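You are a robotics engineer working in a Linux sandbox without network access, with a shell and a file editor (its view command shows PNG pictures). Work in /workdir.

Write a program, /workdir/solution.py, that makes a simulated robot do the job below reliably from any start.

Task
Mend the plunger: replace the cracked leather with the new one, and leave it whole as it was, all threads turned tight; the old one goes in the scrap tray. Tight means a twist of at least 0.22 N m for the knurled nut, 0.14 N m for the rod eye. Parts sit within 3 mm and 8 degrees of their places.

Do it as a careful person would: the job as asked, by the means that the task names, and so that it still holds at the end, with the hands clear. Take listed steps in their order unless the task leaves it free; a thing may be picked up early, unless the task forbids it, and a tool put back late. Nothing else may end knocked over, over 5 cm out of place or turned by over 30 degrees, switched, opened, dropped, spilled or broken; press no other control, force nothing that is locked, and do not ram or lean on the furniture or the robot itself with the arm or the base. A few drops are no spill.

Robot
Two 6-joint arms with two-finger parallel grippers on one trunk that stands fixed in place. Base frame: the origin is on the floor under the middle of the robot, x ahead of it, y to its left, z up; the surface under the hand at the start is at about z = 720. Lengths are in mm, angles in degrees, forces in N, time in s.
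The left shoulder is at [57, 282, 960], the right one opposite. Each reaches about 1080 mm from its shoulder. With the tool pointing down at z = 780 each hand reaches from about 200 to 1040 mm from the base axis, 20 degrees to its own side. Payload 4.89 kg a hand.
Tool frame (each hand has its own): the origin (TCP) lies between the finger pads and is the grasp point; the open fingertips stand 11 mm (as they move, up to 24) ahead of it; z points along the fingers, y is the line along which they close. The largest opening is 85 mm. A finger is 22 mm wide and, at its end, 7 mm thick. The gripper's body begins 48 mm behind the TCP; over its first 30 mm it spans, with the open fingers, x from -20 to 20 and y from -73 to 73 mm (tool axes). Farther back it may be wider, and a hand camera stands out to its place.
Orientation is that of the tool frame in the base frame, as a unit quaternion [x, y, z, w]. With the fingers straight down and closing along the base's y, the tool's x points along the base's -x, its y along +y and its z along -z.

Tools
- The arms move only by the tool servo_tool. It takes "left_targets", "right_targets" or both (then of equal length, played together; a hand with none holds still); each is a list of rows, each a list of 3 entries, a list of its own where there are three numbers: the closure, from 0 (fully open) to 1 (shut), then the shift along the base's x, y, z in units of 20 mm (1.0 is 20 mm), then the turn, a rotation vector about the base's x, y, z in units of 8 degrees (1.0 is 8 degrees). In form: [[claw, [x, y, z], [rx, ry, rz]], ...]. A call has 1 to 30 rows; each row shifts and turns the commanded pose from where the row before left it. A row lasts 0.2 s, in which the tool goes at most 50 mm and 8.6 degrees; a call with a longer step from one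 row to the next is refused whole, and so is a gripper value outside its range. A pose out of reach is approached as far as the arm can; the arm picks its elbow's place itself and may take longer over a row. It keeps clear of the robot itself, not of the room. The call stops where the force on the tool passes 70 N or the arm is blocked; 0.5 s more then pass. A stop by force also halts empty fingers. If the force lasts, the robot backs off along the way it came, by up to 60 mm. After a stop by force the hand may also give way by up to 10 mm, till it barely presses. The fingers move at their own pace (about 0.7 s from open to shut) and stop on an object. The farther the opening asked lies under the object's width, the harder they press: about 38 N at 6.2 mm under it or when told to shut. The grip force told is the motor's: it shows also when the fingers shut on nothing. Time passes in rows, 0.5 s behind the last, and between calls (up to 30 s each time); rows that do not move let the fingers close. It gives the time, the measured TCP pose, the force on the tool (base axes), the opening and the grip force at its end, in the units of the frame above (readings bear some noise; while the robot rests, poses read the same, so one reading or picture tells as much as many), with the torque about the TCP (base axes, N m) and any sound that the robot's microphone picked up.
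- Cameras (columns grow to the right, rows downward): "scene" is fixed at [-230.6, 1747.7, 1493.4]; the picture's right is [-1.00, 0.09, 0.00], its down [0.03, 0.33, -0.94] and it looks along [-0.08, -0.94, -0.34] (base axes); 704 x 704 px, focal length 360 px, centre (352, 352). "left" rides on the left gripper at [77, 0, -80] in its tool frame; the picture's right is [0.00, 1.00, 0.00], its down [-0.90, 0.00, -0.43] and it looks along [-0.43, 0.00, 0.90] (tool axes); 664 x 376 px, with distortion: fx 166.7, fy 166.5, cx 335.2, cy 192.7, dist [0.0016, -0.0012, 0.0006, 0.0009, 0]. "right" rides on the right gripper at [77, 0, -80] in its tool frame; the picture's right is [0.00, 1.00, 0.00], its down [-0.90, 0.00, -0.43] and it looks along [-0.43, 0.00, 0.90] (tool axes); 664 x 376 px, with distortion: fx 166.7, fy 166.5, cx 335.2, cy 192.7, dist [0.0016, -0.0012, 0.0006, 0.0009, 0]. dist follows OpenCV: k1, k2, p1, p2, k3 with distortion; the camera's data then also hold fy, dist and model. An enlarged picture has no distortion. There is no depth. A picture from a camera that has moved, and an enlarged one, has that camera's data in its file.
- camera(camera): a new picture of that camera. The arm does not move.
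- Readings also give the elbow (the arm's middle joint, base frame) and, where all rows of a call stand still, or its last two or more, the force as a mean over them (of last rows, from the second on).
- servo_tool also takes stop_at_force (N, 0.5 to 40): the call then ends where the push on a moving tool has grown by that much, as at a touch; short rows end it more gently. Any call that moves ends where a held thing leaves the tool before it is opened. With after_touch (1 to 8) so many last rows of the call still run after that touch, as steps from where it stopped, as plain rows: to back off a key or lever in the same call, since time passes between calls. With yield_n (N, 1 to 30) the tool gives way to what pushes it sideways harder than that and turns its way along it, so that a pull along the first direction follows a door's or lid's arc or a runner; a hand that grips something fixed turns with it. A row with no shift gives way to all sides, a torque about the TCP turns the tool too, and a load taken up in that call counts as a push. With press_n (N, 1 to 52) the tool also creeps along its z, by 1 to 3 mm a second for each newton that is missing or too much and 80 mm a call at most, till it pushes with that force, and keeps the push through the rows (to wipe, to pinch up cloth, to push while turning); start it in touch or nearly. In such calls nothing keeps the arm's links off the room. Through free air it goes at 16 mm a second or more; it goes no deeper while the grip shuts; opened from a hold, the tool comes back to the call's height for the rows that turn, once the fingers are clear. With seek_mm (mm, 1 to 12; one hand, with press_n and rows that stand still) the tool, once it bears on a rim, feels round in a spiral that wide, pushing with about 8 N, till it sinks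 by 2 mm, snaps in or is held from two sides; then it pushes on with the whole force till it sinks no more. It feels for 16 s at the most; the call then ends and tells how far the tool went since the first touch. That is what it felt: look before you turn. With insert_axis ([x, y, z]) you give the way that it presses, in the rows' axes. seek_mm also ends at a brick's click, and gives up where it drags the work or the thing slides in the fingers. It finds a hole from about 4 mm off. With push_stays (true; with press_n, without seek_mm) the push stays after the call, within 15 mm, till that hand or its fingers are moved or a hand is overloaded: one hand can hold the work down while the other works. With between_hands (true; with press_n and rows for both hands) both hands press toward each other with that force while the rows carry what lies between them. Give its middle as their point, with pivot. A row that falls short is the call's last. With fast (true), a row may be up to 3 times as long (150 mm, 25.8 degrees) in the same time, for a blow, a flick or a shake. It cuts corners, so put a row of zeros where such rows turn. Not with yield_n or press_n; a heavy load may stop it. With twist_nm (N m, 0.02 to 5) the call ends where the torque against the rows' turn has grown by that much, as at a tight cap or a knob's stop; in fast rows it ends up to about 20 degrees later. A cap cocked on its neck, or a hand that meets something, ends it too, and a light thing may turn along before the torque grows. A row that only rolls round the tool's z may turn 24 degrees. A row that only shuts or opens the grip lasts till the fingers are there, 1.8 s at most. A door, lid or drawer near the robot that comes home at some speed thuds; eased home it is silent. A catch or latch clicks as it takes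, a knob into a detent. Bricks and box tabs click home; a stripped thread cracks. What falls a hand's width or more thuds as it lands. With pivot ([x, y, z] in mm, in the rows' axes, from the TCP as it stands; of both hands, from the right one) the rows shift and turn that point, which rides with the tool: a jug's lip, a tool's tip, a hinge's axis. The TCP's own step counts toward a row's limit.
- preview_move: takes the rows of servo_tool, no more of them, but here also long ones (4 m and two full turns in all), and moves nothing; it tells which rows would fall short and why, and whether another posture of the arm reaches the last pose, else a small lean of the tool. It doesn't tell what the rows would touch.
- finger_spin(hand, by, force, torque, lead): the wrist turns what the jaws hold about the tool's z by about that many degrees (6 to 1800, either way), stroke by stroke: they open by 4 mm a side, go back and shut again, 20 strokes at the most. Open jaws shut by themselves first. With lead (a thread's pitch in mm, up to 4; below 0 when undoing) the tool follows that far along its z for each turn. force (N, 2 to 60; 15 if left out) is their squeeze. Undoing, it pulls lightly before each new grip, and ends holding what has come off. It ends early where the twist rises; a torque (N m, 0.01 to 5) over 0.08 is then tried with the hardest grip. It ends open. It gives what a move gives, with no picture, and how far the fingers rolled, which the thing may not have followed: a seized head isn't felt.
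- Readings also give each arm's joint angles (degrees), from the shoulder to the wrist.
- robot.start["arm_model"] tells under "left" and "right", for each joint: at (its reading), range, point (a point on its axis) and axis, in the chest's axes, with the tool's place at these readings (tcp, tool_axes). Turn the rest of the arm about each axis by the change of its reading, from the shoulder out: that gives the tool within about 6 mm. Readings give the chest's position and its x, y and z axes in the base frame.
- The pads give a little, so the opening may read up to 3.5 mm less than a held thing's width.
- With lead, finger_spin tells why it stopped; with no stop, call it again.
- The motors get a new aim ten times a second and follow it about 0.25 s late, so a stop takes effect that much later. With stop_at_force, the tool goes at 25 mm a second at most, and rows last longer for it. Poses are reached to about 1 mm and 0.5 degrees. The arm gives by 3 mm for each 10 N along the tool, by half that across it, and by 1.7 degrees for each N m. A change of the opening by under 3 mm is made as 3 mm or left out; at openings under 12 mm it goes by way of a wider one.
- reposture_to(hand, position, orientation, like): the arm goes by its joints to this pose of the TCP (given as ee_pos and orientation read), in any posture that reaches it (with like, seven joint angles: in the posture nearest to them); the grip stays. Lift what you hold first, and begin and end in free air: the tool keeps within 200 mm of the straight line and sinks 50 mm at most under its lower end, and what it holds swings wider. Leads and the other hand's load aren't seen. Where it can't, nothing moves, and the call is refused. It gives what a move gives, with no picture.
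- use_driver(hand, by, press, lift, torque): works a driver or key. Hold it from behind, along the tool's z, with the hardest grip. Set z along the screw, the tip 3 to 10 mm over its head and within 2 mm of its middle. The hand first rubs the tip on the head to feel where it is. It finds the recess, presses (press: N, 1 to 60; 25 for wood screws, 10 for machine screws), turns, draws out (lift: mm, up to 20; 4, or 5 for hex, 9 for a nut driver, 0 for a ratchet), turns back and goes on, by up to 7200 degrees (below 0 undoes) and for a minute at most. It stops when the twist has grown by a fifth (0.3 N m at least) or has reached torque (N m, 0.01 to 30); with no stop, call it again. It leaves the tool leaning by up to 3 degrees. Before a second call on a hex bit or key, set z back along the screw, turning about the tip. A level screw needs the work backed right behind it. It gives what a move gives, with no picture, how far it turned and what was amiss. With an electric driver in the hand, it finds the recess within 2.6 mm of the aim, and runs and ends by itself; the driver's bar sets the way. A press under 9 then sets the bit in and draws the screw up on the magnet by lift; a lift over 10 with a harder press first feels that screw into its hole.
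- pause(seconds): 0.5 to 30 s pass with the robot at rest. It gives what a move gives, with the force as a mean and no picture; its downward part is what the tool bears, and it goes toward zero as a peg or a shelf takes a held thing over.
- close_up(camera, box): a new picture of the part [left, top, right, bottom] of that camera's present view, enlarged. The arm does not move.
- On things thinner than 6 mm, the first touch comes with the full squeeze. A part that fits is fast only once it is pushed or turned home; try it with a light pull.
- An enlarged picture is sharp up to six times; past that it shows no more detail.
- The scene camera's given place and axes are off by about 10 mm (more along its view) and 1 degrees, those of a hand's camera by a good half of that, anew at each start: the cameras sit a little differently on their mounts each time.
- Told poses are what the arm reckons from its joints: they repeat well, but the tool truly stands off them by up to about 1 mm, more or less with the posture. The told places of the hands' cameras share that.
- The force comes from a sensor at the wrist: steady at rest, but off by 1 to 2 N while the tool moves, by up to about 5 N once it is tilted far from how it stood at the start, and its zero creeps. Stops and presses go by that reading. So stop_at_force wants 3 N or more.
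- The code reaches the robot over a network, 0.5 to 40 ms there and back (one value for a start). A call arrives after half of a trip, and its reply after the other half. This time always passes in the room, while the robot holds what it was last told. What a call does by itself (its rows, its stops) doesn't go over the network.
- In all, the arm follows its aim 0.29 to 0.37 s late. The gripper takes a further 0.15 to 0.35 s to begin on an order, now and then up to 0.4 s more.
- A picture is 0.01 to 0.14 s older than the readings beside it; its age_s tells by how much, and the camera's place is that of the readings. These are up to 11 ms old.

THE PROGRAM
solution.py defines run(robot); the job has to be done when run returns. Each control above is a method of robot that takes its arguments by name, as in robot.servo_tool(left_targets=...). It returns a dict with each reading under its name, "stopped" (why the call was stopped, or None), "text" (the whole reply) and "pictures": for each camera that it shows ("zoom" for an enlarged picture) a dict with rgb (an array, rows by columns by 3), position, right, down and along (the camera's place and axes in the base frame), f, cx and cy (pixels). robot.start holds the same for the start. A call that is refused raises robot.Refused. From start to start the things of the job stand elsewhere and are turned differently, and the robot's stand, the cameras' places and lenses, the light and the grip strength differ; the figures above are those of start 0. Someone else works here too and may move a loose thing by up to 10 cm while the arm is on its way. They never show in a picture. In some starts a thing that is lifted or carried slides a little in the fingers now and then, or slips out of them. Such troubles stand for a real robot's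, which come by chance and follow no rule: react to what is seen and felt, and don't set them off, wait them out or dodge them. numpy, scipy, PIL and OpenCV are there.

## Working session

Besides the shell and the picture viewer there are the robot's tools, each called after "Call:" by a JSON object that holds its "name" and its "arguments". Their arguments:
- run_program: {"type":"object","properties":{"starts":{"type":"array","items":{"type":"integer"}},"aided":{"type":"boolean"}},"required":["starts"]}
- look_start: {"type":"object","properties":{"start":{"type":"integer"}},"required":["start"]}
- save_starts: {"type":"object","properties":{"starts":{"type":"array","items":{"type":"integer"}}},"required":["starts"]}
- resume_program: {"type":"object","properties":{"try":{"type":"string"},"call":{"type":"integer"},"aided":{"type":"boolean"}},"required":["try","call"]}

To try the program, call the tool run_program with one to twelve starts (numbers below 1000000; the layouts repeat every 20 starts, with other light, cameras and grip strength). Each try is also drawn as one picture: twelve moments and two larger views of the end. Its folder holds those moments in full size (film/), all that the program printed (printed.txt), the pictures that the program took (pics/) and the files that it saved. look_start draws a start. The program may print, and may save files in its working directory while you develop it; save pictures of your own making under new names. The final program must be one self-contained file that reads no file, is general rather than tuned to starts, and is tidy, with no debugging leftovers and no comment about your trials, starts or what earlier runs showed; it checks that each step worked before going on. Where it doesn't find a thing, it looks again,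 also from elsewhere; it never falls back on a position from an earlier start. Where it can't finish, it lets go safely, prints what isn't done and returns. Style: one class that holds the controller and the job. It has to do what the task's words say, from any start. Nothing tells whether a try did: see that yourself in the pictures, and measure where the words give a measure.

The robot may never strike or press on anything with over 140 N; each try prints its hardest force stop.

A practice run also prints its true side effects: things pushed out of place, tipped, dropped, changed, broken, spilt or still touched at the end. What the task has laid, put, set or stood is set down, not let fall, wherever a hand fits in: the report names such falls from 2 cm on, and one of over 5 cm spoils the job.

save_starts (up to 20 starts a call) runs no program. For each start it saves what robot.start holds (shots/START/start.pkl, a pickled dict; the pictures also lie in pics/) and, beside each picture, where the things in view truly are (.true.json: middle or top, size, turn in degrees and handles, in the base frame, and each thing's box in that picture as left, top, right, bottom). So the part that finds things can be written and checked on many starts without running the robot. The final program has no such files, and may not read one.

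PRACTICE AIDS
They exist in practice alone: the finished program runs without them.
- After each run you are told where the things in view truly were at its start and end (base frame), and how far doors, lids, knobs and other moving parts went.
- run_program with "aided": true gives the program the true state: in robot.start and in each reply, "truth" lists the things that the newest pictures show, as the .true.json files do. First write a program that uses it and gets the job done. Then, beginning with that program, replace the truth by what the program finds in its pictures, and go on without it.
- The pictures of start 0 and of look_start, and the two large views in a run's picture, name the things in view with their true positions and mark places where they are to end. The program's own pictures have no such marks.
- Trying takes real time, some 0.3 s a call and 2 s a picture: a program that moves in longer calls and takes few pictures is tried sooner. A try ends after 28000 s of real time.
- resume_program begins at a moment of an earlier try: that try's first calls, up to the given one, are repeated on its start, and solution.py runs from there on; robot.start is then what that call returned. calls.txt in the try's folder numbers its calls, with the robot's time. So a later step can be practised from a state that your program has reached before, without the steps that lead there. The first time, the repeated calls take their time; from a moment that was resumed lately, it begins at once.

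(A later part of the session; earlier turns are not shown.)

```bash
cd /workdir; ls; ls dev | head -100; wc -l dev/p*.py; cat dev/p1_geometry.py
```

```text
dev
pics
runs
shots
solution.py
start0
askew.py
base.py
brief.py
build.py
core.py
dbg1.py
drops.py
exp1.py
exp2.py
fails.py
final_v1.py
hooks.py
mapdev.py
maps.py
mech.py
mock.py
mont.py
p1_geometry.bak1
p1_geometry.py
p2_vision.py
p2_vision.py.bak5
p3_job.bak1
p3_job.py
p3_job.py.bak2
p3_job.py.bak3
p3_job.py.bak4
p3_job.py.bak5
shapes.py
t1.py
t10.py
t11.py
t12.py
t13.py
t14.py
t15.py
t16.py
t17.py
t18.py
t19.py
t2.py
t20.py
t21.py
t22.py
t23.py
t24.py
t25.py
t26.py
t27.py
t3.py
t4.py
t5.py
t6.py
t7.py
t8.py
t9.py
util.py
vis.py
  283 dev/p1_geometry.py
  222 dev/p2_vision.py
  870 dev/p3_job.py
 1375 total
"""Mend the pump plunger: take it apart, change its leather and screw it together again.

Things are found by their colour and placed by fitting their outlines to enlarged pictures.
A hand's pose is [x, y, z, bearing, tilt]: the fingers always close along a level line, and a
tilt above zero puts the camera on top. Lengths are in mm, angles in degrees.
A step that goes wrong raises InterruptedError and is begun again with a fresh look;
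RuntimeError ends the job.
"""
from itertools import chain, islice, product
from types import SimpleNamespace

import cv2
import numpy as np
from scipy.ndimage import maximum_filter
from scipy.spatial import cKDTree, distance_matrix
from scipy.spatial.transform import Rotation

AHEAD, LEFT, UP = np.eye(3)


def turn(axis, degrees):
    """Rotation matrix about a unit axis."""
    return Rotation.from_rotvec(np.multiply(axis, degrees), degrees=True).as_matrix()


def unit(v):
    return v / (np.linalg.norm(v, axis=-1, keepdims=True) + 1e-9)


def apart(a, b):
    """Distance as seen from above."""
    return np.linalg.norm(a[..., :2] - b[..., :2], axis=-1)


def heading(v):
    return np.degrees(np.arctan2(v[1], v[0]))


def slant(axes):
    """How far the z of these axes leans from the vertical."""
    return np.degrees(np.arccos(np.clip(axes[2, 2], -1, 1)))


def squared(axes):
    """These axes stood straight up, or on their head, if they nearly are."""
    if abs(off_multiple(slant(axes), 180)) > 12:
        return axes
    return turn(UP, heading(axes[:, 0])) @ turn(AHEAD, 180 * (axes[2, 2] < 0))


def off_multiple(value, period):
    """By how much a value lies over the nearest multiple of period."""
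    return (value + period / 2) % period - period / 2


def grid(*ranges):
    return np.stack(np.meshgrid(*ranges, indexing="ij"), -1).astype(float)


# ---------------------------------------------------------------- shapes

def lathe(outline, axes=np.eye(3), origin=(0, 0, 0)):
    """A turned piece, from its outline of (radius, height), listed anticlockwise from the foot."""
    outline = np.array(outline, float)
    low = outline[:, 1].min() - 1
    cells = np.round((outline - [0, low]) * 4).astype(np.int32)
    section = cv2.fillPoly(np.zeros(cells.max(0)[::-1] + 5, np.uint8), [cells], 1)
    section = cv2.erode(section, np.ones((3, 3), np.uint8)) > 0

    def ring(r, z, density):
        a = np.linspace(0, 2 * np.pi, int(density * (10 + r)), endpoint=False) + z
        return np.c_[r * np.cos(a), r * np.sin(a), np.full_like(a, z)]

    rims = np.vstack([ring(r, z, 1.6) for r, z in outline if r > 1])
    skin = np.vstack([ring(*point, 1.0) for p, q in zip(outline, outline[1:])
                      for point in np.linspace(p, q, int(np.linalg.norm(q - p) / 4) + 1, endpoint=False)])
    flanks = np.array([[*point, (q[0] - p[0]) / (q[1] - p[1])]
                       for p, q in zip(outline, outline[1:]) if q[1] - p[1] > 3
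                       for point in np.linspace(p, q, int((q[1] - p[1]) / 2) + 2)[1:-1]])

    def edges(eye):
        eye = (eye - origin) @ axes
        r, z, slope = flanks.T
        reach = (r + slope * (eye[2] - z)) / max(np.hypot(*eye[:2]), 1e-6)
        r, z, slope, reach = (np.tile(v[np.abs(reach) < 1], 2) for v in (r, z, slope, reach))
        a = np.arctan2(eye[1], eye[0]) + np.arccos(reach) * np.repeat([1, -1], len(r) // 2)
        sides = np.c_[r * np.cos(a), r * np.sin(a), z]
        along = np.c_[slope * np.cos(a), slope * np.sin(a), np.ones_like(a)]
        return np.vstack([rims, sides]) @ axes.T + origin, unit(np.vstack([np.cross(UP, rims), along])) @ axes.T

    def contains(p):
        p = (p - origin) @ axes
        column = np.minimum(np.hypot(p[..., 0], p[..., 1]) * 4 + 0.5, section.shape[1] - 1)
        row = np.clip((p[..., 2] - low) * 4 + 0.5, 0, section.shape[0] - 1)
        return section[row.astype(int), column.astype(int)]

    return SimpleNamespace(edges=edges, contains=contains, skin=skin @ axes.T + origin)


def tube(outer, inner, low, high, **frame):
    """A ring with bevelled outer edges."""
    return lathe([(inner, low), (outer - 1, low), (outer, low + 1),
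                  (outer, high - 1), (outer - 1, high), (inner, high)], **frame)


def block(length, width, outline):
    """An oblong piece on z = 0, from its outline of (inset, height), listed from the foot inward."""
    half = np.array([length / 2, width / 2])
    outline = np.array(outline, float)
    points, tangents = [], []
    for inset, z in outline:
        for k, side in ((0, -1), (0, 1), (1, -1), (1, 1)):
            run = np.arange(10 - half[k], half[k] - 9, 4.0)
            line = np.full((len(run), 3), z)
            line[:, k], line[:, 1 - k] = run, side * (half[1 - k] - inset)
            points.append(line)
            tangents.append(np.tile(np.eye(3)[k], (len(run), 1)))
    points, tangents = np.vstack(points), np.vstack(tangents)
    face = grid(*(np.linspace(-h, h, 22) for h in half - outline[-1, 0]), outline[-1:, 1]).reshape(-1, 3)

    def contains(p):
        inset = (half - np.abs(p[..., :2])).min(-1)
        top = np.minimum(*(np.interp(inset + step, *outline.T) for step in (-0.3, 0.3)))
        return (inset > 0.3) & (p[..., 2] < top - 0.3)

    return SimpleNamespace(edges=lambda eye: (points, tangents), contains=contains, skin=np.vstack([points, face]))


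def kind(pieces, colour, spread, seat=0.0, grip=2.0, squeeze=85, period=0, pitch=0.0, twist=0.0, sided=False,
         fallen=()):
    """What is known of a thing, with its foot at the origin.

    colour, spread: its tone less that of the bench. seat: its foot's height on the stand.
    grip: the fingertips' height over its foot. squeeze: how far under its width the fingers are sent.
    period: the turn after which it looks the same (0 if round). pitch, twist: of its thread.
    sided: whether its top and foot must not be changed over. fallen: other ways to lie, each with its period.
    """
    skin = np.vstack([piece.skin for piece in pieces])
    height = skin[:, 2].max()
    return SimpleNamespace(
        pieces=pieces, skin=skin, colour=np.array(colour), spread=np.array(spread), height=height,
        size=np.linalg.norm(skin - UP * height / 2, axis=1).max(), seat=seat, grip=grip, squeeze=squeeze,
        period=period, pitch=pitch, twist=twist, sided=sided, fallen=fallen)


EYE, WEIGHT, DISC, NUT, FOLLOWER = "rod eye", "valve weight", "valve disc", "knurled nut", "follower ring"
OLD, NEW, STAND, TRAY = "cracked leather", "new leather", "plunger stand", "scrap tray"
CUP = [lathe([(7.5, 0), (26, 0), (28.4, 4), (29, 20), (26, 20), (25, 6), (23.5, 4), (7.5, 4)])]
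ROD_OUTLINE = [(0, 49), (21.5, 49), (21.5, 55), (6, 55), (6, 102), (5, 103), (5, 151.5), (2.8, 154), (0, 154)]
RING_FALLEN = [(turn(LEFT, 90), 180)]
CUP_FALLEN = [(turn(LEFT, 90), 360), (turn(LEFT, 180), 0)]
EYE_FALLEN = [(turn(LEFT, 102), 360), (turn(AHEAD, 83), 360)]
KINDS = {
    EYE: kind([tube(13, 5.5, 0, 20), tube(17, 7.5, -6, 6, axes=turn(LEFT, 90), origin=34 * UP)],
              (-0.65, -0.27, -0.2), (0.55, 0.13, 0.15),
              seat=142, grip=23, period=180, pitch=1.5, twist=0.14, sided=True, fallen=EYE_FALLEN),
    WEIGHT: kind([tube(16, 6.6, 0, 18)], (-1.7, -0.06, -0.29), (0.5, 0.18, 0.18), seat=115, fallen=RING_FALLEN),
    DISC: kind([tube(22, 6.6, 0, 12)], (-0.65, 0.52, -0.21), (0.6, 0.2, 0.18),
               seat=103, squeeze=3.5, fallen=RING_FALLEN),
    NUT: kind([tube(17.5, 7.7, 0, 14)], (-0.25, -0.1, -0.24), (0.6, 0.11, 0.14),
              seat=89, pitch=2.0, twist=0.22, fallen=RING_FALLEN),
    FOLLOWER: kind([tube(23, 7.5, 0, 30)], (-0.3, 0.03, 0.35), (0.55, 0.12, 0.17),
                   seat=59, grip=17.5, fallen=RING_FALLEN),
    OLD: kind(CUP, (-1.5, -0.08, -0.25), (0.55, 0.18, 0.18), seat=55, squeeze=9, fallen=CUP_FALLEN),
    NEW: kind(CUP, (-0.45, 0.17, 0.23), (0.4, 0.09, 0.14), seat=55, squeeze=9, sided=True, fallen=CUP_FALLEN),
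    STAND: kind([block(110, 130, [(0, 0), (0.01, 21), (3, 24)]), lathe([(0, 24), (17, 24), (15, 46), (0, 46)]),
                 lathe(ROD_OUTLINE)], (-0.45, -0.31, -0.24), (0.5, 0.13, 0.15), period=180),
    TRAY: kind([block(140, 120, [(0, 0), (0.01, 25), (3, 25), (3.01, 4)])], (0.25, -0.22, -0.33), (0.5, 0.12, 0.15),
               period=180),
}


def body(name, place, axes=np.eye(3)):
    """A thing at a place. Once it is lost, the place only tells where to begin looking."""
    return SimpleNamespace(name=name, kind=KINDS[name], place=np.array(place, float), axes=np.array(axes), lost=False)


def surface(thing):
    return thing.kind.skin @ thing.axes.T + thing.place


def middle(thing):
    return thing.place + thing.axes[:, 2] * thing.kind.height / 2


def lowest(thing):
    return surface(thing)[:, 2].min()


def laid(name, axes, spot):
    """A body that rests with its middle over a spot."""
    thing = body(name, spot, axes)
    thing.place += spot - [*middle(thing)[:2], lowest(thing)]
    return thing


def move_rigidly(group, shift, rotation):
    """Shift some bodies as one, and turn them about the foot of the first."""
    pivot = group[0].place
    for thing in group:
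        thing.place, thing.axes = pivot + shift + rotation @ (thing.place - pivot), rotation @ thing.axes


# ---------------------------------------------------------------- arms

def frames(poses):
    """The tool's axes at these poses."""
    return Rotation.from_euler("ZY", poses[..., 3:5], degrees=True).as_matrix() * [-1, 1, -1]


def fingertip(opening):
    """How far the fingertips stand ahead of the TCP."""
    return np.sqrt(57 ** 2 - max(opening / 2 - 5, 0) ** 2) - 33


def hand_boxes(narrow, wide):
    """Boxes round one half of a hand that opens from narrow to wide: two corners, and the room wanted."""
    tip = fingertip(narrow)
    return [((-11, narrow / 2, tip - 38), (11, wide / 2 + 8, tip), 7),
            ((-14, narrow / 2, -48), (14, wide / 2 + 30, tip - 32), 12),
            ((-20, 0, -78), (20, 73, -48), 12),
            ((-40, 0, -150), (40, 42, -78), 18),
            ((40, 0, -115), (95, 25, -70), 18)]


def box_gaps(points, low, high):
    """For each set of points, the least distance to a box; below zero inside it."""
    out = np.maximum(np.float32(low) - points, points - np.float32(high))
    return (np.linalg.norm(np.maximum(out, 0), axis=-1) + np.minimum(out.max(-1), 0)).min(-1)


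def box_corners(low, high):
    return grid(*zip(low, high)).reshape(-1, 3)


def make_arm(side, start):
    """An arm's chain of joints in the base frame, and its camera's place on the tool."""
    model, picture = start["arm_model"][side], start["pictures"][side]
    chest, chest_axes = np.array(start["chest position"]), np.array(start["chest axes"])
    used = [k for k, (low, high) in enumerate(model["range"]) if high > low]
    tool = Rotation.from_quat(start[side + "_orientation"]).as_matrix()
    camera = make_view(picture, np.zeros(6))
    return SimpleNamespace(
        side=side, at=np.array(model["at"])[used], range=np.array(model["range"])[used],
        points=np.array(model["point"])[used] @ chest_axes + chest, axes=np.array(model["axis"])[used] @ chest_axes,
        tcp=np.array(model["tcp"]) @ chest_axes + chest, tool=tool, claw=0.0, mount=camera.mount, rod=None,
        lens=camera.lens, shape=camera.shape, camera_axes=tool.T @ camera.told_axes,
        camera_place=(camera.told_eye - start[side + "_ee_pos"]) @ tool, wood=None, troubles=[])


def bearing_of(arm, joints):
    """The bearing, with its whole turns, that the first and last joint give a hand that points down."""
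    return heading(arm.tool[:, 1]) - 90 + (np.array(joints)[[0, -1]] - arm.at[[0, -1]]) @ arm.axes[[0, -1], 2]


def postures(arm, poses):
    """For each pose: degrees left to the nearest joint's end, and points from the elbow to the hand."""
    count, goal_axes = len(poses), frames(poses)
    change = np.zeros((count, 6))
    swing = heading((poses[:, :3] - arm.points[0]).T) - heading(arm.tcp - arm.points[0])
    change[:, 0] = swing * arm.axes[0, 2]
    change[:, 5] = (poses[:, 3] - bearing_of(arm, arm.at) - swing) * arm.axes[5, 2]
    for _ in range(12):
        rotation, shift, axes, points = np.tile(np.eye(3), (count, 1, 1)), np.zeros((count, 3)), [], []
        for k in range(6):
            axes.append(rotation @ arm.axes[k])
            points.append(rotation @ arm.points[k] + shift)
            joint = turn(axes[k], change[:, k:k + 1])
            rotation, shift = joint @ rotation, np.einsum("nij,nj->ni", joint, shift - points[k]) + points[k]
        tcp, axes, points = rotation @ arm.tcp + shift, np.stack(axes, 1), np.stack(points, 1)
        twist = Rotation.from_matrix(goal_axes @ (rotation @ arm.tool).transpose(0, 2, 1)).as_rotvec()
        miss = np.c_[poses[:, :3] - tcp, 200 * twist]
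        slopes = np.concatenate([np.cross(axes, tcp[:, None] - points), 200 * axes], axis=2)
        step = np.linalg.solve(slopes @ slopes.transpose(0, 2, 1) + 30 * np.eye(6), slopes @ miss[..., None])
        change += np.clip(np.degrees(step[..., 0]), -20, 20)
    spare = np.minimum(arm.at + change - arm.range[:, 0], arm.range[:, 1] - arm.at - change)
    spare[:, 2] -= 12
    spare = np.where(np.linalg.norm(miss, axis=1) < 1, spare.min(1), -1)
    wrist = tcp + goal_axes[:, :, 2] * ((arm.points[4] - arm.tcp) @ arm.tool[:, 2])
    bends = [points[:, 2], points[:, 3], points[:, 4], wrist, points[:, 5]]
    links = [np.linspace(p, q, n, axis=1)[:, 1:] for p, q, n in zip(bends, bends[1:], (9, 4, 3, 3))]
    return spare, np.concatenate(links, axis=1)
```

```bash
cd /workdir; cat dev/p2_vision.py
```

```text
# ---------------------------------------------------------------- pictures

SLIDING = np.diag([8.0, 8, 0, 0, 0, 0.2])
UPRIGHT = np.diag([20.0, 20, 10, 0, 0, 0.1])
ON_ROD = np.diag([0.4, 0.4, 6, 0.003, 0.003, 0.2])
LOOSE = np.diag([8.0, 8, 4, 0.15, 0.15, 0.2])
MOUNT_PLAY = (6, 6, 6, 0.012, 0.012, 0.012)


def make_view(picture, mount):
    """A picture without distortion; mount is the camera's shift and turn from where it is told to be."""
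    lens = np.diag([picture["f"], picture.get("fy", picture["f"]), 1.0])
    lens[:2, 2] = picture["cx"], picture["cy"]
    rgb = picture["rgb"].astype(np.float32)
    if picture.get("dist") is not None:
        distortion = np.array(picture["dist"], float)
        maps = cv2.initUndistortRectifyMap(lens, distortion, None, lens, rgb.shape[1::-1], cv2.CV_32F)
        rgb = cv2.remap(rgb, *maps, cv2.INTER_LINEAR, borderMode=cv2.BORDER_REPLICATE)
    log = cv2.GaussianBlur(np.log(rgb + 12), (0, 0), 0.8)
    axes = np.column_stack([picture["right"], picture["down"], picture["along"]])
    return SimpleNamespace(
        log=log, tone=np.dstack([log.mean(2), log[..., 0] - log[..., 1], log[..., 1] - log[..., 2]]),
        hidden=np.zeros(rgb.shape[:2], np.uint8), shape=rgb.shape[:2], lens=lens, mount=mount,
        told_axes=Rotation.from_matrix(axes).as_matrix(), told_eye=np.array(picture["position"], float))


def camera_pose(view):
    return (view.told_eye + view.told_axes @ view.mount[:3],
            view.told_axes @ Rotation.from_rotvec(view.mount[3:]).as_matrix())


def project(view, points):
    eye, axes = camera_pose(view)
    seen = (points - eye) @ axes @ view.lens.T
    return np.clip(np.where(seen[..., 2:] > 1, seen[..., :2] / np.maximum(seen[..., 2:], 1), -1e4), -1e4, 1e4)


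def pixels_per_mm(view, place):
    eye, axes = camera_pose(view)
    return view.lens[0, 0] / max((place - eye) @ axes[:, 2], 20)


def sample(image, pixels):
    """The image's values at a table of pixels."""
    pixels = pixels.astype(np.float32)
    return cv2.remap(image, pixels[..., 0], pixels[..., 1], cv2.INTER_LINEAR, borderMode=cv2.BORDER_REPLICATE)


def hide(view, points):
    """Mark what lies behind the hull of these points."""
    cv2.fillConvexPoly(view.hidden, cv2.convexHull(project(view, points).astype(np.int32)), 1)


def shown(view, pixels):
    """Which pixels lie in the picture and not behind the hand."""
    inner = np.clip(pixels, 3, np.array(view.shape[::-1]) - 5)
    return np.all(inner == pixels, axis=-1) & (view.hidden[inner[..., 1].astype(int), inner[..., 0].astype(int)] == 0)


def seen_from_above(view, points):
    eye = camera_pose(view)[0]
    return eye[2] - points[..., 2] > 0.6 * apart(points, eye) + 40


def in_sight(view, points, things):
    free = shown(view, project(view, points))
    rays = unit(camera_pose(view)[0] - points)
    for thing in things:
        way = middle(thing) - points
        near = free & (np.linalg.norm(np.cross(way, rays), axis=1) < thing.kind.size)
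        steps = points[near, None] + rays[near, None] * np.geomspace(0.8, 130, 36)[:, None]
        steps = (steps - thing.place) @ thing.axes
        free[near] = ~np.any([piece.contains(steps) for piece in thing.kind.pieces], axis=(0, 2))
    return free


def visible_edges(view, group, others):
    """Points on the rims and outlines of some bodies that the view shows, and the edges' directions."""
    eye, points, tangents = camera_pose(view)[0], [], []
    for thing in group:
        for piece in thing.kind.pieces:
            rim, along = piece.edges((eye - thing.place) @ thing.axes)
            points.append(rim @ thing.axes.T + thing.place)
            tangents.append(along @ thing.axes.T)
    points, tangents = np.vstack(points), np.vstack(tangents)
    free = in_sight(view, points, [*group, *others])
    return points[free], tangents[free]


def best_shift(view, scale, pixels, normals, reach):
    """The shift in pixels, of up to reach mm, at which an outline lies best on the picture's edges."""
    shrink = min(1.0, 1.0 / scale)
    small = cv2.resize(view.log, None, fx=shrink, fy=shrink, interpolation=cv2.INTER_AREA)
    small = cv2.GaussianBlur(small, (0, 0), 0.7)
    gx, gy = (cv2.Sobel(small, cv2.CV_32F, *way, scale=1 / 8) for way in ((1, 0), (0, 1)))
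    strength = (gx * gx + gy * gy).sum(2) + 0.07 ** 2
    field = np.dstack([(gx * gx - gy * gy).sum(2), 2 * (gx * gy).sum(2)]) / strength[..., None]
    span = np.arange(-np.ceil(reach * scale * shrink), np.ceil(reach * scale * shrink) + 1)
    shifts = grid(span, span).reshape(-1, 2)
    met = sample(field, (pixels + 0.5) * shrink - 0.5 + shifts[:, None])
    doubled = np.c_[normals[:, 0] ** 2 - normals[:, 1] ** 2, 2 * normals[:, 0] * normals[:, 1]]
    return shifts[np.argmax((met * doubled).sum((1, 2)))] / shrink


def nearest_edges(view, pixels, normals, reach):
    """For each point, how far along its normal the likeliest edge lies, and how clear it is."""
    steps = np.linspace(-1.5 * reach - 2, 1.5 * reach + 2, 41)
    pitch = steps[1] - steps[0]
    line = pixels[:, None] + normals[:, None] * steps[:, None]
    aside = normals[:, None, ::-1] * [1.5, -1.5]
    profile = sum(sample(view.log, line + k * aside) for k in (-1, 0, 1)) / 3
    rise = np.linalg.norm(profile[:, 2:] - profile[:, :-2], axis=2) / (2 * pitch)
    left, mid, right = rise[:, :-2], rise[:, 1:-1], rise[:, 2:]
    offset = steps[2:-2] + pitch * 0.5 * (left - right) / np.minimum(left - 2 * mid + right, -1e-9)
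    clear = np.where((mid > left) & (mid >= right), mid ** 2 / (mid ** 2 + 0.04 ** 2), 0)
    best = np.argmax(np.sqrt(clear * mid) * np.exp(-0.5 * (steps[2:-2] / reach) ** 2), axis=1)
    rows = np.arange(len(best))
    clear = clear[rows, best]
    return np.where(clear > 0, offset[rows, best], 0), clear


def fit(views, group, freedom, reach, others=(), mount_play=np.zeros(6)):
    """Move some bodies as one till their edges lie on those of the pictures; give the share that do.

    The share is never more than that in the last picture.
    freedom: columns of (shift, turn) that they may make, each as long as is likely.
    mount_play: the same for the camera on its mount, which is then corrected in place.
    """
    basis = np.zeros((12, freedom.shape[1] + 6))
    basis[:6, :-6], basis[6:, -6:] = freedom, np.diag(mount_play)
    moved, lead = np.zeros(basis.shape[1]), group[0]
    for step, radius in enumerate((2.0, 2.0, 1.5, 1.0, 0.7, 0.5, 0.4, 0.4)):
        if step in (0, 1, 4):
            outlines = [visible_edges(view, group, others) for view in views]
            inward = np.linalg.inv(lead.axes).T
            outlines = [((points - lead.place) @ inward, along @ inward) for points, along in outlines]
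        rows, misses, weights, hits = [], [], [], []
        for view, (points, along) in zip(views, outlines):
            if len(points) < 30:
                continue
            points, scale = points @ lead.axes.T + lead.place, pixels_per_mm(view, middle(lead))
            pixels = project(view, points)
            normals = unit(project(view, points + 0.1 * along @ lead.axes.T) - pixels)[:, ::-1] * [1, -1]
            shift = best_shift(view, scale, pixels, normals, reach) if step == 0 else np.zeros(2)
            offset, clear = nearest_edges(view, pixels + shift, normals, max(radius * scale, 1.2))
            eye, axes = camera_pose(view)
            seen = (points - eye) @ axes
            slope = np.c_[normals, -(normals * seen[:, :2]).sum(1) / seen[:, 2]] * view.lens[0, 0] / seen[:, 2:]
            pull = slope @ axes.T
            rows.append(np.c_[pull, np.cross(points - lead.place, pull), -slope, np.cross(slope, seen)] / scale)
            misses.append((offset + normals @ shift) / scale)
            weights.append(clear)
            hits.append(clear * np.exp(-0.5 * (offset / max(0.4 * scale, 1.0)) ** 2))
        if not rows:
            return 0.0
        rows, misses, clear = np.vstack(rows) @ basis, np.concatenate(misses), np.concatenate(weights)
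        weights = clear
        for _ in range(5):
            change = np.linalg.solve(rows.T @ (rows * weights[:, None]) + np.eye(len(moved)),
                                     rows.T @ (misses * weights) - moved)
            weights = clear / (1 + ((misses - rows @ change) / (0.5 * radius)) ** 2)
        moved += change
        change = basis @ change
        move_rigidly(group, change[:3], Rotation.from_rotvec(change[3:6]).as_matrix())
        views[0].mount += change[6:]
    return float(min(np.concatenate(hits).mean(), hits[-1].mean()))


def likeness(tones, name):
    """How well these tones, less the bench's, suit a thing: from 0 to 1."""
    return np.exp(-0.5 * (((tones - KINDS[name].colour) / KINDS[name].spread) ** 2).sum(-1))


def colour_match(view, thing, others, wood):
    """How well the picture's colour suits a thing where it should show, be it in shade or glare."""
    points = surface(thing)
    points = points[in_sight(view, points, [thing, *others])]
    if len(points) < 20:
        return 0.0
    pixels = project(view, points)
    pixels += 0.1 * (pixels.mean(0) - pixels)
    tone = np.median(sample(view.tone, pixels[None])[0], axis=0) - wood
    tone[0] = (tone[0] + thing.kind.colour[0]) / 2
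    return float(likeness(tone, thing.name))


def wood_tone(view, bench):
    """The tone of the bench top in a picture from above."""
    pixels = project(view, bench)
    tones = sample(view.tone, pixels)[shown(view, pixels) & (np.abs(bench[..., 1]) < 400)]
    warm = (np.abs(tones[:, 1] - 0.33) < 0.2) & (np.abs(tones[:, 2] - 0.5) < 0.24)
    return np.median(tones[warm] if warm.sum() > 50 else view.tone.reshape(-1, 3), axis=0)


def bare_wood(view, wood):
    """1 well inside the patches of wood in a picture, else 0. Paper in the shade has its hue, but is darker."""
    tone = cv2.blur(view.tone, (5, 5)) - wood
    like = np.all(np.abs(tone - [0, 0, 0.02]) < [0.8, 0.14, 0.19], axis=2) & (tone @ [1, 3, 1.5] > -0.42)
    return cv2.erode(like.astype(np.uint8), np.ones((9, 9), np.uint8))


def coloured_spots(view, name, wood, plane, odds, others):
    """Yield the likeliest places of a thing in a level grid of points, by a patch of its colour and size.

    odds: how likely each point is beforehand. others: known things, whose colour counts for little.
    """
    pitch, pixels = plane[1, 0, 0] - plane[0, 0, 0], project(view, plane)
    tones = sample(view.tone, pixels) - wood
    unlike_wood = 1 - np.exp(-0.5 * ((tones / [1.0, 0.06, 0.09]) ** 2).sum(-1))
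    like = likeness(tones, name) * unlike_wood * shown(view, pixels)
    known = SimpleNamespace(**{**vars(view), "hidden": view.hidden.copy()})
    for thing in others:
        for piece in thing.kind.pieces:
            hide(known, 1.08 * piece.skin @ thing.axes.T + thing.place)
    like *= np.where(shown(known, pixels), 1, 0.2)
    radius = min(KINDS[name].size, 60) / pitch
    score = (cv2.GaussianBlur(like, (0, 0), 0.6 * radius) - cv2.GaussianBlur(like, (0, 0), 1.8 * radius)) * odds
    while score.max() > 0.005:
        spot = plane.reshape(-1, 3)[score.argmax()]
        score[apart(plane, spot) < 2 * radius * pitch] = 0
        yield spot
```

```bash
cd /workdir; sed -n 1,430p dev/p3_job.py
```

```text
# ---------------------------------------------------------------- the job

BENCH_HEIGHT, BOARD_HEIGHT = 720.0, 10.0
PLAIN_RINGS = (FOLLOWER, NUT, DISC, WEIGHT)
ABOVE_LEATHER = (*PLAIN_RINGS, EYE)
THREAD_TURNS = 6
BENCH, ROD = "bench", "rod"
REST = {"left": np.array([430.0, 330, 1150, 0, 0]), "right": np.array([430.0, -330, 1150, 0, 0])}
SPACE_RANGES = np.arange(272, 1092, 4), np.arange(-728, 732, 4), BENCH_HEIGHT + np.arange(-8, 292, 4)
TILTS = (0, 17, -17, 35, -35, 48, -44, 58, 68)
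JAW_PLAY = 14
BLOCKED = 50.0
FAIR_FIT, SOUND_FIT, GOOD_FIT = 0.45, 0.55, 0.62


class PlungerJob:
    """The controller of both arms, which work in turn, and the steps of the job."""

    def __init__(self, robot):
        self.robot, self.state = robot, robot.start
        self.arms = [make_arm(side, robot.start) for side in ("right", "left")]
        self.bench = BENCH_HEIGHT
        self.things, self.tight = {}, set()
        self.hold = self.board = self.ring_heading = None
        self.zero = np.zeros(6)
        self.taken = np.zeros((0, 3))
        self.space = grid(*(steps[2::5] for steps in SPACE_RANGES))
        self.empty = np.zeros(self.space.shape[:3], bool)
        for arm in self.arms:
            self.arm = arm
            self.note_empty(self.masked(make_view(robot.start["pictures"][arm.side], arm.mount)))

    # ------------------------------------------------------------ readings and moves

    def read(self, name):
        return np.array(self.state[f"{self.arm.side}_{name}"], float)

    def tool_axes(self):
        return Rotation.from_quat(self.read("orientation")).as_matrix()

    def pose(self):
        axes = self.tool_axes()
        rough = bearing_of(self.arm, self.read("joint angles"))
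        bearing = rough + off_multiple(heading(axes[:, 1]) - 90 - rough, 360)
        return np.r_[self.read("ee_pos"), bearing, np.degrees(np.arctan2(axes[2, 0], -axes[2, 2]))]

    def load(self):
        """Force and torque on the tool, less what was read before the last grip."""
        return np.r_[self.read("ft_force"), self.read("moment")] - self.zero

    def room(self, way):
        """How far the wrist can still roll: anticlockwise from above if way is 1, clockwise if -1."""
        roll = self.read("joint angles")[-1] * np.sign(self.arm.axes[5, 2])
        return np.abs(self.arm.range[5]).min() - 7 - way * roll

    def gripping(self, width):
        """Whether the fingers press on something of about this width."""
        return self.read("finger_force") > 2 and -7.5 < self.read("opening") - width < 5

    def send(self, steps, **options):
        """Play steps of (shift, turn) and tell whether they were stopped. A held part is kept track of."""
        rows = [[self.arm.claw, (step[:3] / 20).tolist(), (step[3:] / 8).tolist()] for step in np.array(steps, float)]
        for first in range(0, len(rows), 30):
            self.state = self.robot.servo_tool(**{self.arm.side + "_targets": rows[first:first + 30]}, **options)
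            if self.hold:
                hold, thing, axes = self.hold, self.things[self.hold.name], self.tool_axes()
                thing.place, thing.axes = self.read("ee_pos") + axes @ hold.place, axes @ hold.axes
                if not self.gripping(hold.width):
                    self.hold, thing.lost = None, True
                    raise InterruptedError(f"the {hold.name} slipped out of the fingers")
            if self.state["stopped"]:
                return True
        return False

    def glide(self, goal, exact=False, retreat=True):
        """Go straight to a pose through free air, and back again if the way is barred."""
        start = self.pose()
        change = goal - start
        count = int(max(np.linalg.norm(change[:3]) / (28 if self.hold else 45), np.linalg.norm(change[3:]) / 8)) + 1
        path = np.linspace(start, goal, count + 1)
        axes = np.concatenate([[self.tool_axes()], frames(path[1:])])
        turns = Rotation.from_matrix(axes[1:] @ axes[:-1].transpose(0, 2, 1)).as_rotvec(degrees=True)
        stopped = self.send(np.c_[np.diff(path[:, :3], axis=0), turns])
        miss = np.abs(self.pose() - goal).max()
        if stopped or miss > 6:
            self.arm.troubles.append(goal)
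            if retreat:
                self.glide(start, retreat=False)
            raise InterruptedError(f"the {self.arm.side} hand did not get where it was sent")
        if exact and miss > 0.6:
            self.glide(goal)

    def travel(self, goal):
        """Go to a pose straight, or else by the least detour, upward and into easy reach, that is clear."""
        start, ways = self.pose(), []
        narrow, wide = sorted([self.read("opening"), self.hold.width if self.hold else 85 * (1 - self.arm.claw)])
        hub = REST[self.arm.side][:2] * [1, 0.4]
        for up, inward in sorted(product(range(0, 391, 30), (0, 100, 200)), key=lambda way: way[0] + 2.5 * way[1]):
            corners = np.array([start, start, goal, goal])
            corners[1:3, 2] = np.maximum(corners[1:3, 2], min(start[2], goal[2]) + up)
            corners[1:3, :2] += inward * unit(hub - corners[1:3, :2])
            legs = zip(corners, corners[1:])
            path = np.vstack([np.linspace(p, q, int(np.abs(q - p).max() / 12) + 1) for p, q in legs])
            costs = self.crowding(self.arm, path, narrow, wide, carried=self.hold, margin=2)
            away = np.minimum(np.abs(path - start).max(1), np.abs(path - goal).max(1))
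            ways.append((np.max(costs[away > 20], initial=0), up + 2.5 * inward, corners))
            if ways[-1][0] < 0.2:
                break
        crowded, _, corners = min(ways, key=lambda way: way[0] + 0.002 * way[1])
        if crowded >= BLOCKED:
            self.arm.troubles.append(goal)
            raise InterruptedError(f"the {self.arm.side} hand has no free way")
        for corner in corners[1:]:
            if np.abs(corner - self.pose()).max() > 2:
                self.glide(corner)

    def sink(self, depth, beyond=0.0, tight_at=np.inf, force=3.5):
        """Go down by feel, slowly at the end and where it is tight; tell whether something was touched."""
        marks, end = [0.0], max(depth, 0) + beyond
        while marks[-1] < end:
            marks.append(marks[-1] + (1.5 if depth - marks[-1] < 9 else 2 if abs(tight_at - marks[-1]) < 9 else 5))
        steps = np.diff(np.minimum(marks, end))
        return self.send([[0, 0, -step, 0, 0, 0] for step in steps], stop_at_force=force)

    def rise(self, height):
        """Go up by feel."""
        count = int(height / 5) + 1
        if height > 1 and self.send([[0, 0, height / count, 0, 0, 0]] * count, stop_at_force=12):
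            raise InterruptedError("something holds the hand down")

    def roll(self, degrees, lead=0.0, pace=23.5, still=0, **options):
        """Turn about the vertical, rising by lead for each turn anticlockwise; tell whether it was stopped."""
        count = int(abs(degrees) / pace) + 1
        step = np.array([0, 0, lead / 360, 0, 0, 1]) * degrees / count
        return self.send([step] * count + [np.zeros(6)] * still, **options)

    def open_to(self, opening):
        self.hold, self.arm.claw = None, float(np.clip(1 - opening / 85, 0, 1))
        self.send([np.zeros(6)])

    def grip(self, thing, width):
        """Shut the fingers on a thing that lies between them; on a soft one less hard, as it squashes."""
        self.zero += self.load()
        self.open_to(width - thing.kind.squeeze)
        if not self.gripping(width):
            self.open_to(width + JAW_PLAY)
            raise InterruptedError(f"the fingers missed the {thing.name}")
        self.hold = self.in_tool(thing, self.read("ee_pos"), self.tool_axes(), width)
        self.hold.place[1] -= middle(self.hold)[1]

    @staticmethod
    def in_tool(thing, tcp, axes, width):
        """A thing as a hand in this pose holds it."""
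        hold = body(thing.name, (thing.place - tcp) @ axes, axes.T @ thing.axes)
        hold.width = width
        return hold

    def use(self, arm):
        """Make this the working arm, with the other at rest and the plunger measured by its camera."""
        if arm is not self.arm:
            self.travel(REST[self.arm.side])
            self.arm = arm
            if arm.rod is not None:
                self.adopt(arm.rod)
        if arm.rod is None:
            self.calibrate()

    # ------------------------------------------------------------ room to move

    def obstacles(self, arm, skip):
        """Points on known things, round whatever else stands on the bench, and on the resting arm."""
        unknown = np.ones_like(self.empty)
        front_edge = int(np.median(self.empty[:, :, 0].argmax(0)))
        unknown[:front_edge + 3] = False
        for thing in self.things.values():
            unknown[apart(self.space[:, :, 0], thing.place) < thing.kind.size + 25] = False
        solid = unknown & maximum_filter(unknown & np.logical_and.accumulate(~self.empty, axis=2), (3, 3, 1))
        inner = np.all([np.roll(solid, step, axis) for step in (-1, 1) for axis in range(3)], axis=0)
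        points = [self.space[solid & ~inner & (self.space[..., 2] > self.bench + 10)], self.taken]
        points += [surface(thing) for thing in self.others(skip)]
        if self.board is not None:
            top = self.board + grid(*[np.arange(-70, 71, 7)] * 2, [0]).reshape(-1, 3)
            top = top[apart(top, self.board) < 72]
            points.append(top[apart(top, self.things[skip].place) > 42] if skip else top)
        other = self.arms[arm is self.arms[0]]
        rest = REST[other.side]
        spine = np.vstack([postures(other, rest[None])[1][0], rest[:3] + np.outer([30, 80], UP)])
        points.append((spine[:, None] + 65 * unit(grid(*[(-1, 0, 1)] * 3).reshape(-1, 3))).reshape(-1, 3))
        return np.vstack(points)

    def crowding(self, arm, poses, narrow, wide, skip=None, carried=None, margin=1):
        """For each pose: 0 with room all round, more near things or past trouble, BLOCKED or more if it is barred."""
        tree = cKDTree(self.obstacles(arm, carried.name if carried else skip))
        spare, links = postures(arm, poses)
        boxes, costs = hand_boxes(narrow, wide), np.full(len(poses), np.inf)
        wanted = margin * np.array([room for _, _, room in boxes] + [25, 12])
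        off_trunk = (poses[:, 0] > 310) & np.all((apart(links, np.zeros(2)) > 270) | (links[..., 2] > 1100), axis=1)
        for k in np.flatnonzero((spare > 4) & off_trunk):
            tcp, axes = poses[k, :3], frames(poses[k])
            near = np.vstack([tree.data[tree.query_ball_point(tcp - 50 * axes[:, 2], 150)] - tcp, [[0, 0, 999]]]) @ axes
            folded = np.c_[near[:, 0], np.abs(near[:, 1]), near[:, 2]]
            gaps = [min(box_gaps(folded, low, high), (box_corners(low, high) @ axes[2]).min() + tcp[2] - self.bench)
                    for low, high, _ in boxes]
            gaps += [tree.query(links[k], distance_upper_bound=100)[0].min() - 50, np.inf]
            if carried:
                skin = carried.kind.skin
                gaps[-1] = box_gaps((near - carried.place) @ carried.axes, skin.min(0), skin.max(0))
            costs[k] = (np.maximum(1 - np.array(gaps) / wanted, 0) ** 2).sum() + BLOCKED * (min(gaps) < 0.3)
        for pose in arm.troubles:
            costs += 1.5 * np.all(np.abs(poses - pose) < (40, 40, 80, 20, 8), axis=1)
        return costs + 0.3 * np.maximum(1 - spare / 20, 0) ** 2

    def free_spot(self, name):
        """A place on the bench near the stand, with room round it; the more, the taller its neighbours."""
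        stand = self.things[STAND].place
        spots = stand + grid(np.arange(-280, 41, 20), np.arange(-280, 281, 20), [0]).reshape(-1, 3)
        points = self.obstacles(self.arm, name)
        points = points[points[:, 2] < self.bench + 250]
        tall = np.maximum(points[:, 2] - self.bench - 60, 0)
        room = (distance_matrix(spots[:, :2], points[:, :2]) - 0.3 * tall).min(1)
        return spots[np.argmin(apart(spots, stand) + 0.4 * spots[:, 0] + 8 * np.maximum(85 - room, 0))]

    # ------------------------------------------------------------ seeing

    def masked(self, view):
        """Mark the fingers and what they hold in a view."""
        tcp, axes, opening = self.read("ee_pos"), self.tool_axes(), float(self.read("opening"))
        for (low, high, _), ahead in zip(hand_boxes(opening, opening), (2, 4, 18)):
            corners = box_corners(np.subtract(low, 2), np.add(high, (2, 2, ahead)))
            for side in (-1, 1):
                hide(view, corners * [1, side, 1] @ axes.T + tcp)
        if self.hold:
            hide(view, surface(self.things[self.hold.name]))
        return view

    def note_empty(self, view):
        """Take the bench's tone from a view. Where wood shows, the space before it is empty."""
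        self.arm.wood = wood_tone(view, self.space[:, :, 0])
        pixels = project(view, self.space.reshape(-1, self.space.shape[2], 3))
        wood = (sample(bare_wood(view, self.arm.wood), pixels) > 0) & shown(view, pixels)
        self.empty |= wood.reshape(self.empty.shape) & seen_from_above(view, self.space)

    def overview(self):
        side = self.arm.side
        view = self.masked(make_view(self.robot.camera(camera=side)["pictures"][side], self.arm.mount))
        self.note_empty(view)
        return view

    def close_up(self, group, margin):
        """An enlarged picture of some bodies, or None if they are not in view."""
        arm, axes = self.arm, self.tool_axes()
        camera = SimpleNamespace(told_eye=self.read("ee_pos") + axes @ arm.camera_place,
                                 told_axes=axes @ arm.camera_axes, lens=arm.lens, mount=arm.mount)
        pixels = project(camera, np.vstack([surface(thing) for thing in group]))
        size, centre = np.array(arm.shape[::-1]), np.median(pixels, axis=0)
        if np.any(centre < 5) or np.any(centre > size - 5):
            return None
        margin *= pixels_per_mm(camera, middle(group[0]))
        box = np.clip([pixels.min(0) - margin, pixels.max(0) + margin], 0, size)
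        reply = self.robot.close_up(camera=arm.side, box=[int(edge) for edge in box.ravel()])
        return make_view(reply["pictures"]["zoom"], arm.mount)

    def look_at(self, target, elevation, distance, bearing):
        """Aim the camera at a point from about this bearing; tell whether it could be brought there."""
        poses = grid([0], [0], [0], bearing + np.arange(-180, 181, 20), [elevation - 65]).reshape(-1, 5)
        poses[:, :3] = target - frames(poses) @ (self.arm.camera_place + distance * self.arm.camera_axes[:, 2])
        costs = self.crowding(self.arm, poses, 85, 85) + 0.01 * np.abs(poses[:, 3] - bearing)
        if costs.min() >= BLOCKED:
            return False
        self.arm.claw = 0.0
        try:
            self.travel(poses[costs.argmin()])
        except InterruptedError:
            return False
        return True

    def around_rod(self, thing, within=6.0):
        stand = self.things.get(STAND)
        return (stand is not None and thing.kind.seat > 0 and apart(thing.place, stand.place) < within
                and thing.place[2] > stand.place[2] + 45)

    def lies_on(self, name, place):
        """Whether a place is over the stand's base or the tray."""
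        thing = self.things.get(name)
        return thing is not None and np.all(np.abs((place - thing.place) @ thing.axes)[:2] < thing.kind.skin.max(0)[:2])

    def resting(self, name, spot, ways):
        """A thing at a spot in each of these attitudes, on whatever may be under it there."""
        floors = [self.bench]
        if KINDS[name].seat:
            floors = [self.bench + 24 * self.lies_on(STAND, spot) + 4 * self.lies_on(TRAY, spot)]
        if name == NEW or self.board is not None and apart(spot, self.board) < 70:
            floors.append(self.bench + BOARD_HEIGHT)
        return [laid(name, axes, np.r_[spot[:2], floor]) for floor in floors for axes in ways]

    def others(self, name):
        return [thing for thing in self.things.values() if thing.name != name and not thing.lost]

    def match(self, views, guess, reach):
        """Fit a guess to the views and tell how well it suits them."""
        others = self.others(guess.name)
        if self.around_rod(guess):
            share = fit(views, [guess], ON_ROD, reach, others) * self.around_rod(guess, 5.0)
        else:
            share = fit(views, [guess], SLIDING, reach, others)
            if guess.kind.seat and 0.25 < share < GOOD_FIT:
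                leaning = body(guess.name, guess.place, guess.axes)
                better = fit(views, [leaning], LOOSE, 4, others) - 0.15
                if better > share and lowest(leaning) > self.bench - 4:
                    guess.place, guess.axes, share = leaning.place, leaning.axes, better
        return share * (colour_match(views[-1], guess, others, self.arm.wood) > 0.02)

    def best_guess(self, guesses, reach, earlier=()):
        """Photograph the place of some guesses and give the one that suits it, if any does."""
        view = self.close_up(guesses, reach + 4)
        if view is None:
            return None
        views = [*earlier, self.masked(view)]
        for guess in guesses:
            guess.view, guess.score = view, self.match(views, guess, reach) - 0.06 * (slant(guess.axes) > 12)
        best = max(guesses, key=lambda guess: guess.score)
        return best if best.score > FAIR_FIT else None

    @staticmethod
    def attitudes(name):
        """The ways in which a thing may have come to rest."""
        part = KINDS[name]
        ways = [turn(UP, yaw) for yaw in range(0, part.period or 1, 10)]
        return ways + [turn(UP, yaw) @ fallen for fallen, period in part.fallen for yaw in range(0, period or 1, 24)]

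    def see_again(self, name):
        """Look for a thing at its last place, or anywhere along the rod, from where the hand is."""
        known, part = self.things.get(name), KINDS[name]
        if known and self.around_rod(known, 70):
            self.check_stand()
            heights = np.arange(part.seat, KINDS[STAND].height, THREAD_TURNS * part.pitch or 12)
            ways = [turn(UP, heading(known.axes[:, 0]) + yaw) for yaw in range(0, part.period or 1, 30)]
            stand = self.things[STAND].place
            found = self.best_guess([body(name, stand + UP * z, axes) for z in heights for axes in ways], 7)
            return found if found and found.score > SOUND_FIT else None
        if known and lowest(known) < self.bench + 40:
            found = self.best_guess(self.resting(name, middle(known), [squared(known.axes)]), 10)
            if found and found.score > SOUND_FIT and apart(middle(found), middle(known)) < 6:
                return found
        return None

    def search(self, name, ruled_out=()):
        """Look for a thing by its colour on the bench in view, first near its last place; give the best match."""
        view, best = self.overview(), None
        plane = grid(*SPACE_RANGES[:2], [self.bench + min(KINDS[name].height / 2, 20)])[:, :, 0]
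        bench = cv2.morphologyEx(np.uint8(self.empty[:, :, 0]), cv2.MORPH_CLOSE, np.ones((9, 9)))
        odds = np.kron(bench, np.ones((5, 5))) * seen_from_above(view, plane)
        if name in self.things:
            odds /= 1 + (apart(plane, self.things[name].place) / 200) ** 2
        for place in ruled_out:
            odds[apart(plane, place) < 30] = 0
        for spot in islice(coloured_spots(view, name, self.arm.wood, plane, odds, self.others(name)), 4):
            found = self.best_guess(self.resting(name, spot, self.attitudes(name)), 20)
            if found and (best is None or found.score > best.score):
                best = found
            if best and best.score > GOOD_FIT:
                break
        return best

    def confirm(self, found):
        """Look at a newly found part from near by, as one picture can deceive."""
        if not found.kind.seat:
            return found
        bearing = off_multiple(self.pose()[3] + 90 * (apart(self.pose(), found.place) < 150), 180)
        if not any(self.look_at(middle(found), 60, distance, bearing) for distance in (240, 330)):
            return None
        self.overview()
        guesses = self.resting(found.name, middle(found), [found.axes, *self.attitudes(found.name)])
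        return self.best_guess(guesses, 12, [found.view])

    def adopt(self, found):
        """Take a thing's place as known. What is on the rod goes with the stand; a ring's lower face is its foot."""
        if found.name == STAND and STAND in self.things:
            group = self.plunger()
            return move_rigidly(group, found.place - group[0].place, found.axes @ group[0].axes.T)
        if found.name in PLAIN_RINGS and slant(found.axes) > 90:
            move_rigidly([found], found.axes[:, 2] * found.kind.height, turn(found.axes[:, 0], 180))
        if self.around_rod(found):
            seat = self.things[STAND].place + UP * found.kind.seat
            found.place = seat if found.place[2] < seat[2] + 4 else np.r_[seat[:2], found.place[2]]
            found.axes = turn(UP, heading(found.axes[:, 0]))
        on_board = found.name == NEW and abs(lowest(found) - self.bench - BOARD_HEIGHT) < 3
        if on_board and (self.board is None or apart(found.place, self.board) > 55):
            self.board = np.r_[found.place[:2], self.bench + BOARD_HEIGHT]
        self.things[found.name] = found

    def plunger(self):
        """The stand and the parts that rest on it."""
        loose = self.others(self.hold and self.hold.name)
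        return [self.things[STAND], *filter(self.around_rod, loose)]

    def viewpoints(self, name):
        """Bring the camera to one view after another: of a thing's last place, then of the whole bench."""
        known, views = self.things.get(name), []
        if known and self.around_rod(known, 70):
            target = self.things[STAND].place + 95 * UP
            views += [(target, 42, 250, bearing) for bearing in (0, 100, -100)]
        if known:
            target = np.r_[known.place[:2], self.bench]
            views += [(target, 60, 260, 0), (target, 70, 440, 0), (target, 60, 300, 120), (target, 60, 300, -120)]
        else:
            yield
        views += [(np.array([x, y, self.bench]), 70, 440, 0) for y in (0, -280, 280) for x in (720, 520)]
        for view in views:
            if self.look_at(*view):
                yield

    def find(self, name):
        """Look for a thing till it is seen, with the other hand too."""
        found = name in self.things and not self.around_rod(self.things[name], 70) and self.see_again(name)
        if found:
            return self.adopt(found)
        for arm in sorted(self.arms, key=lambda arm: arm is not self.arm):
            if arm is not self.arm and STAND in self.things:
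                self.use(arm)
            ruled_out = []
            for _ in self.viewpoints(name):
                found = self.see_again(name)
                if not found and (seen := self.search(name, ruled_out)):
                    ruled_out.append(middle(seen))
                    found = self.confirm(seen)
                if found:
                    return self.adopt(found)
        raise RuntimeError(f"the {name} is nowhere to be seen")
```

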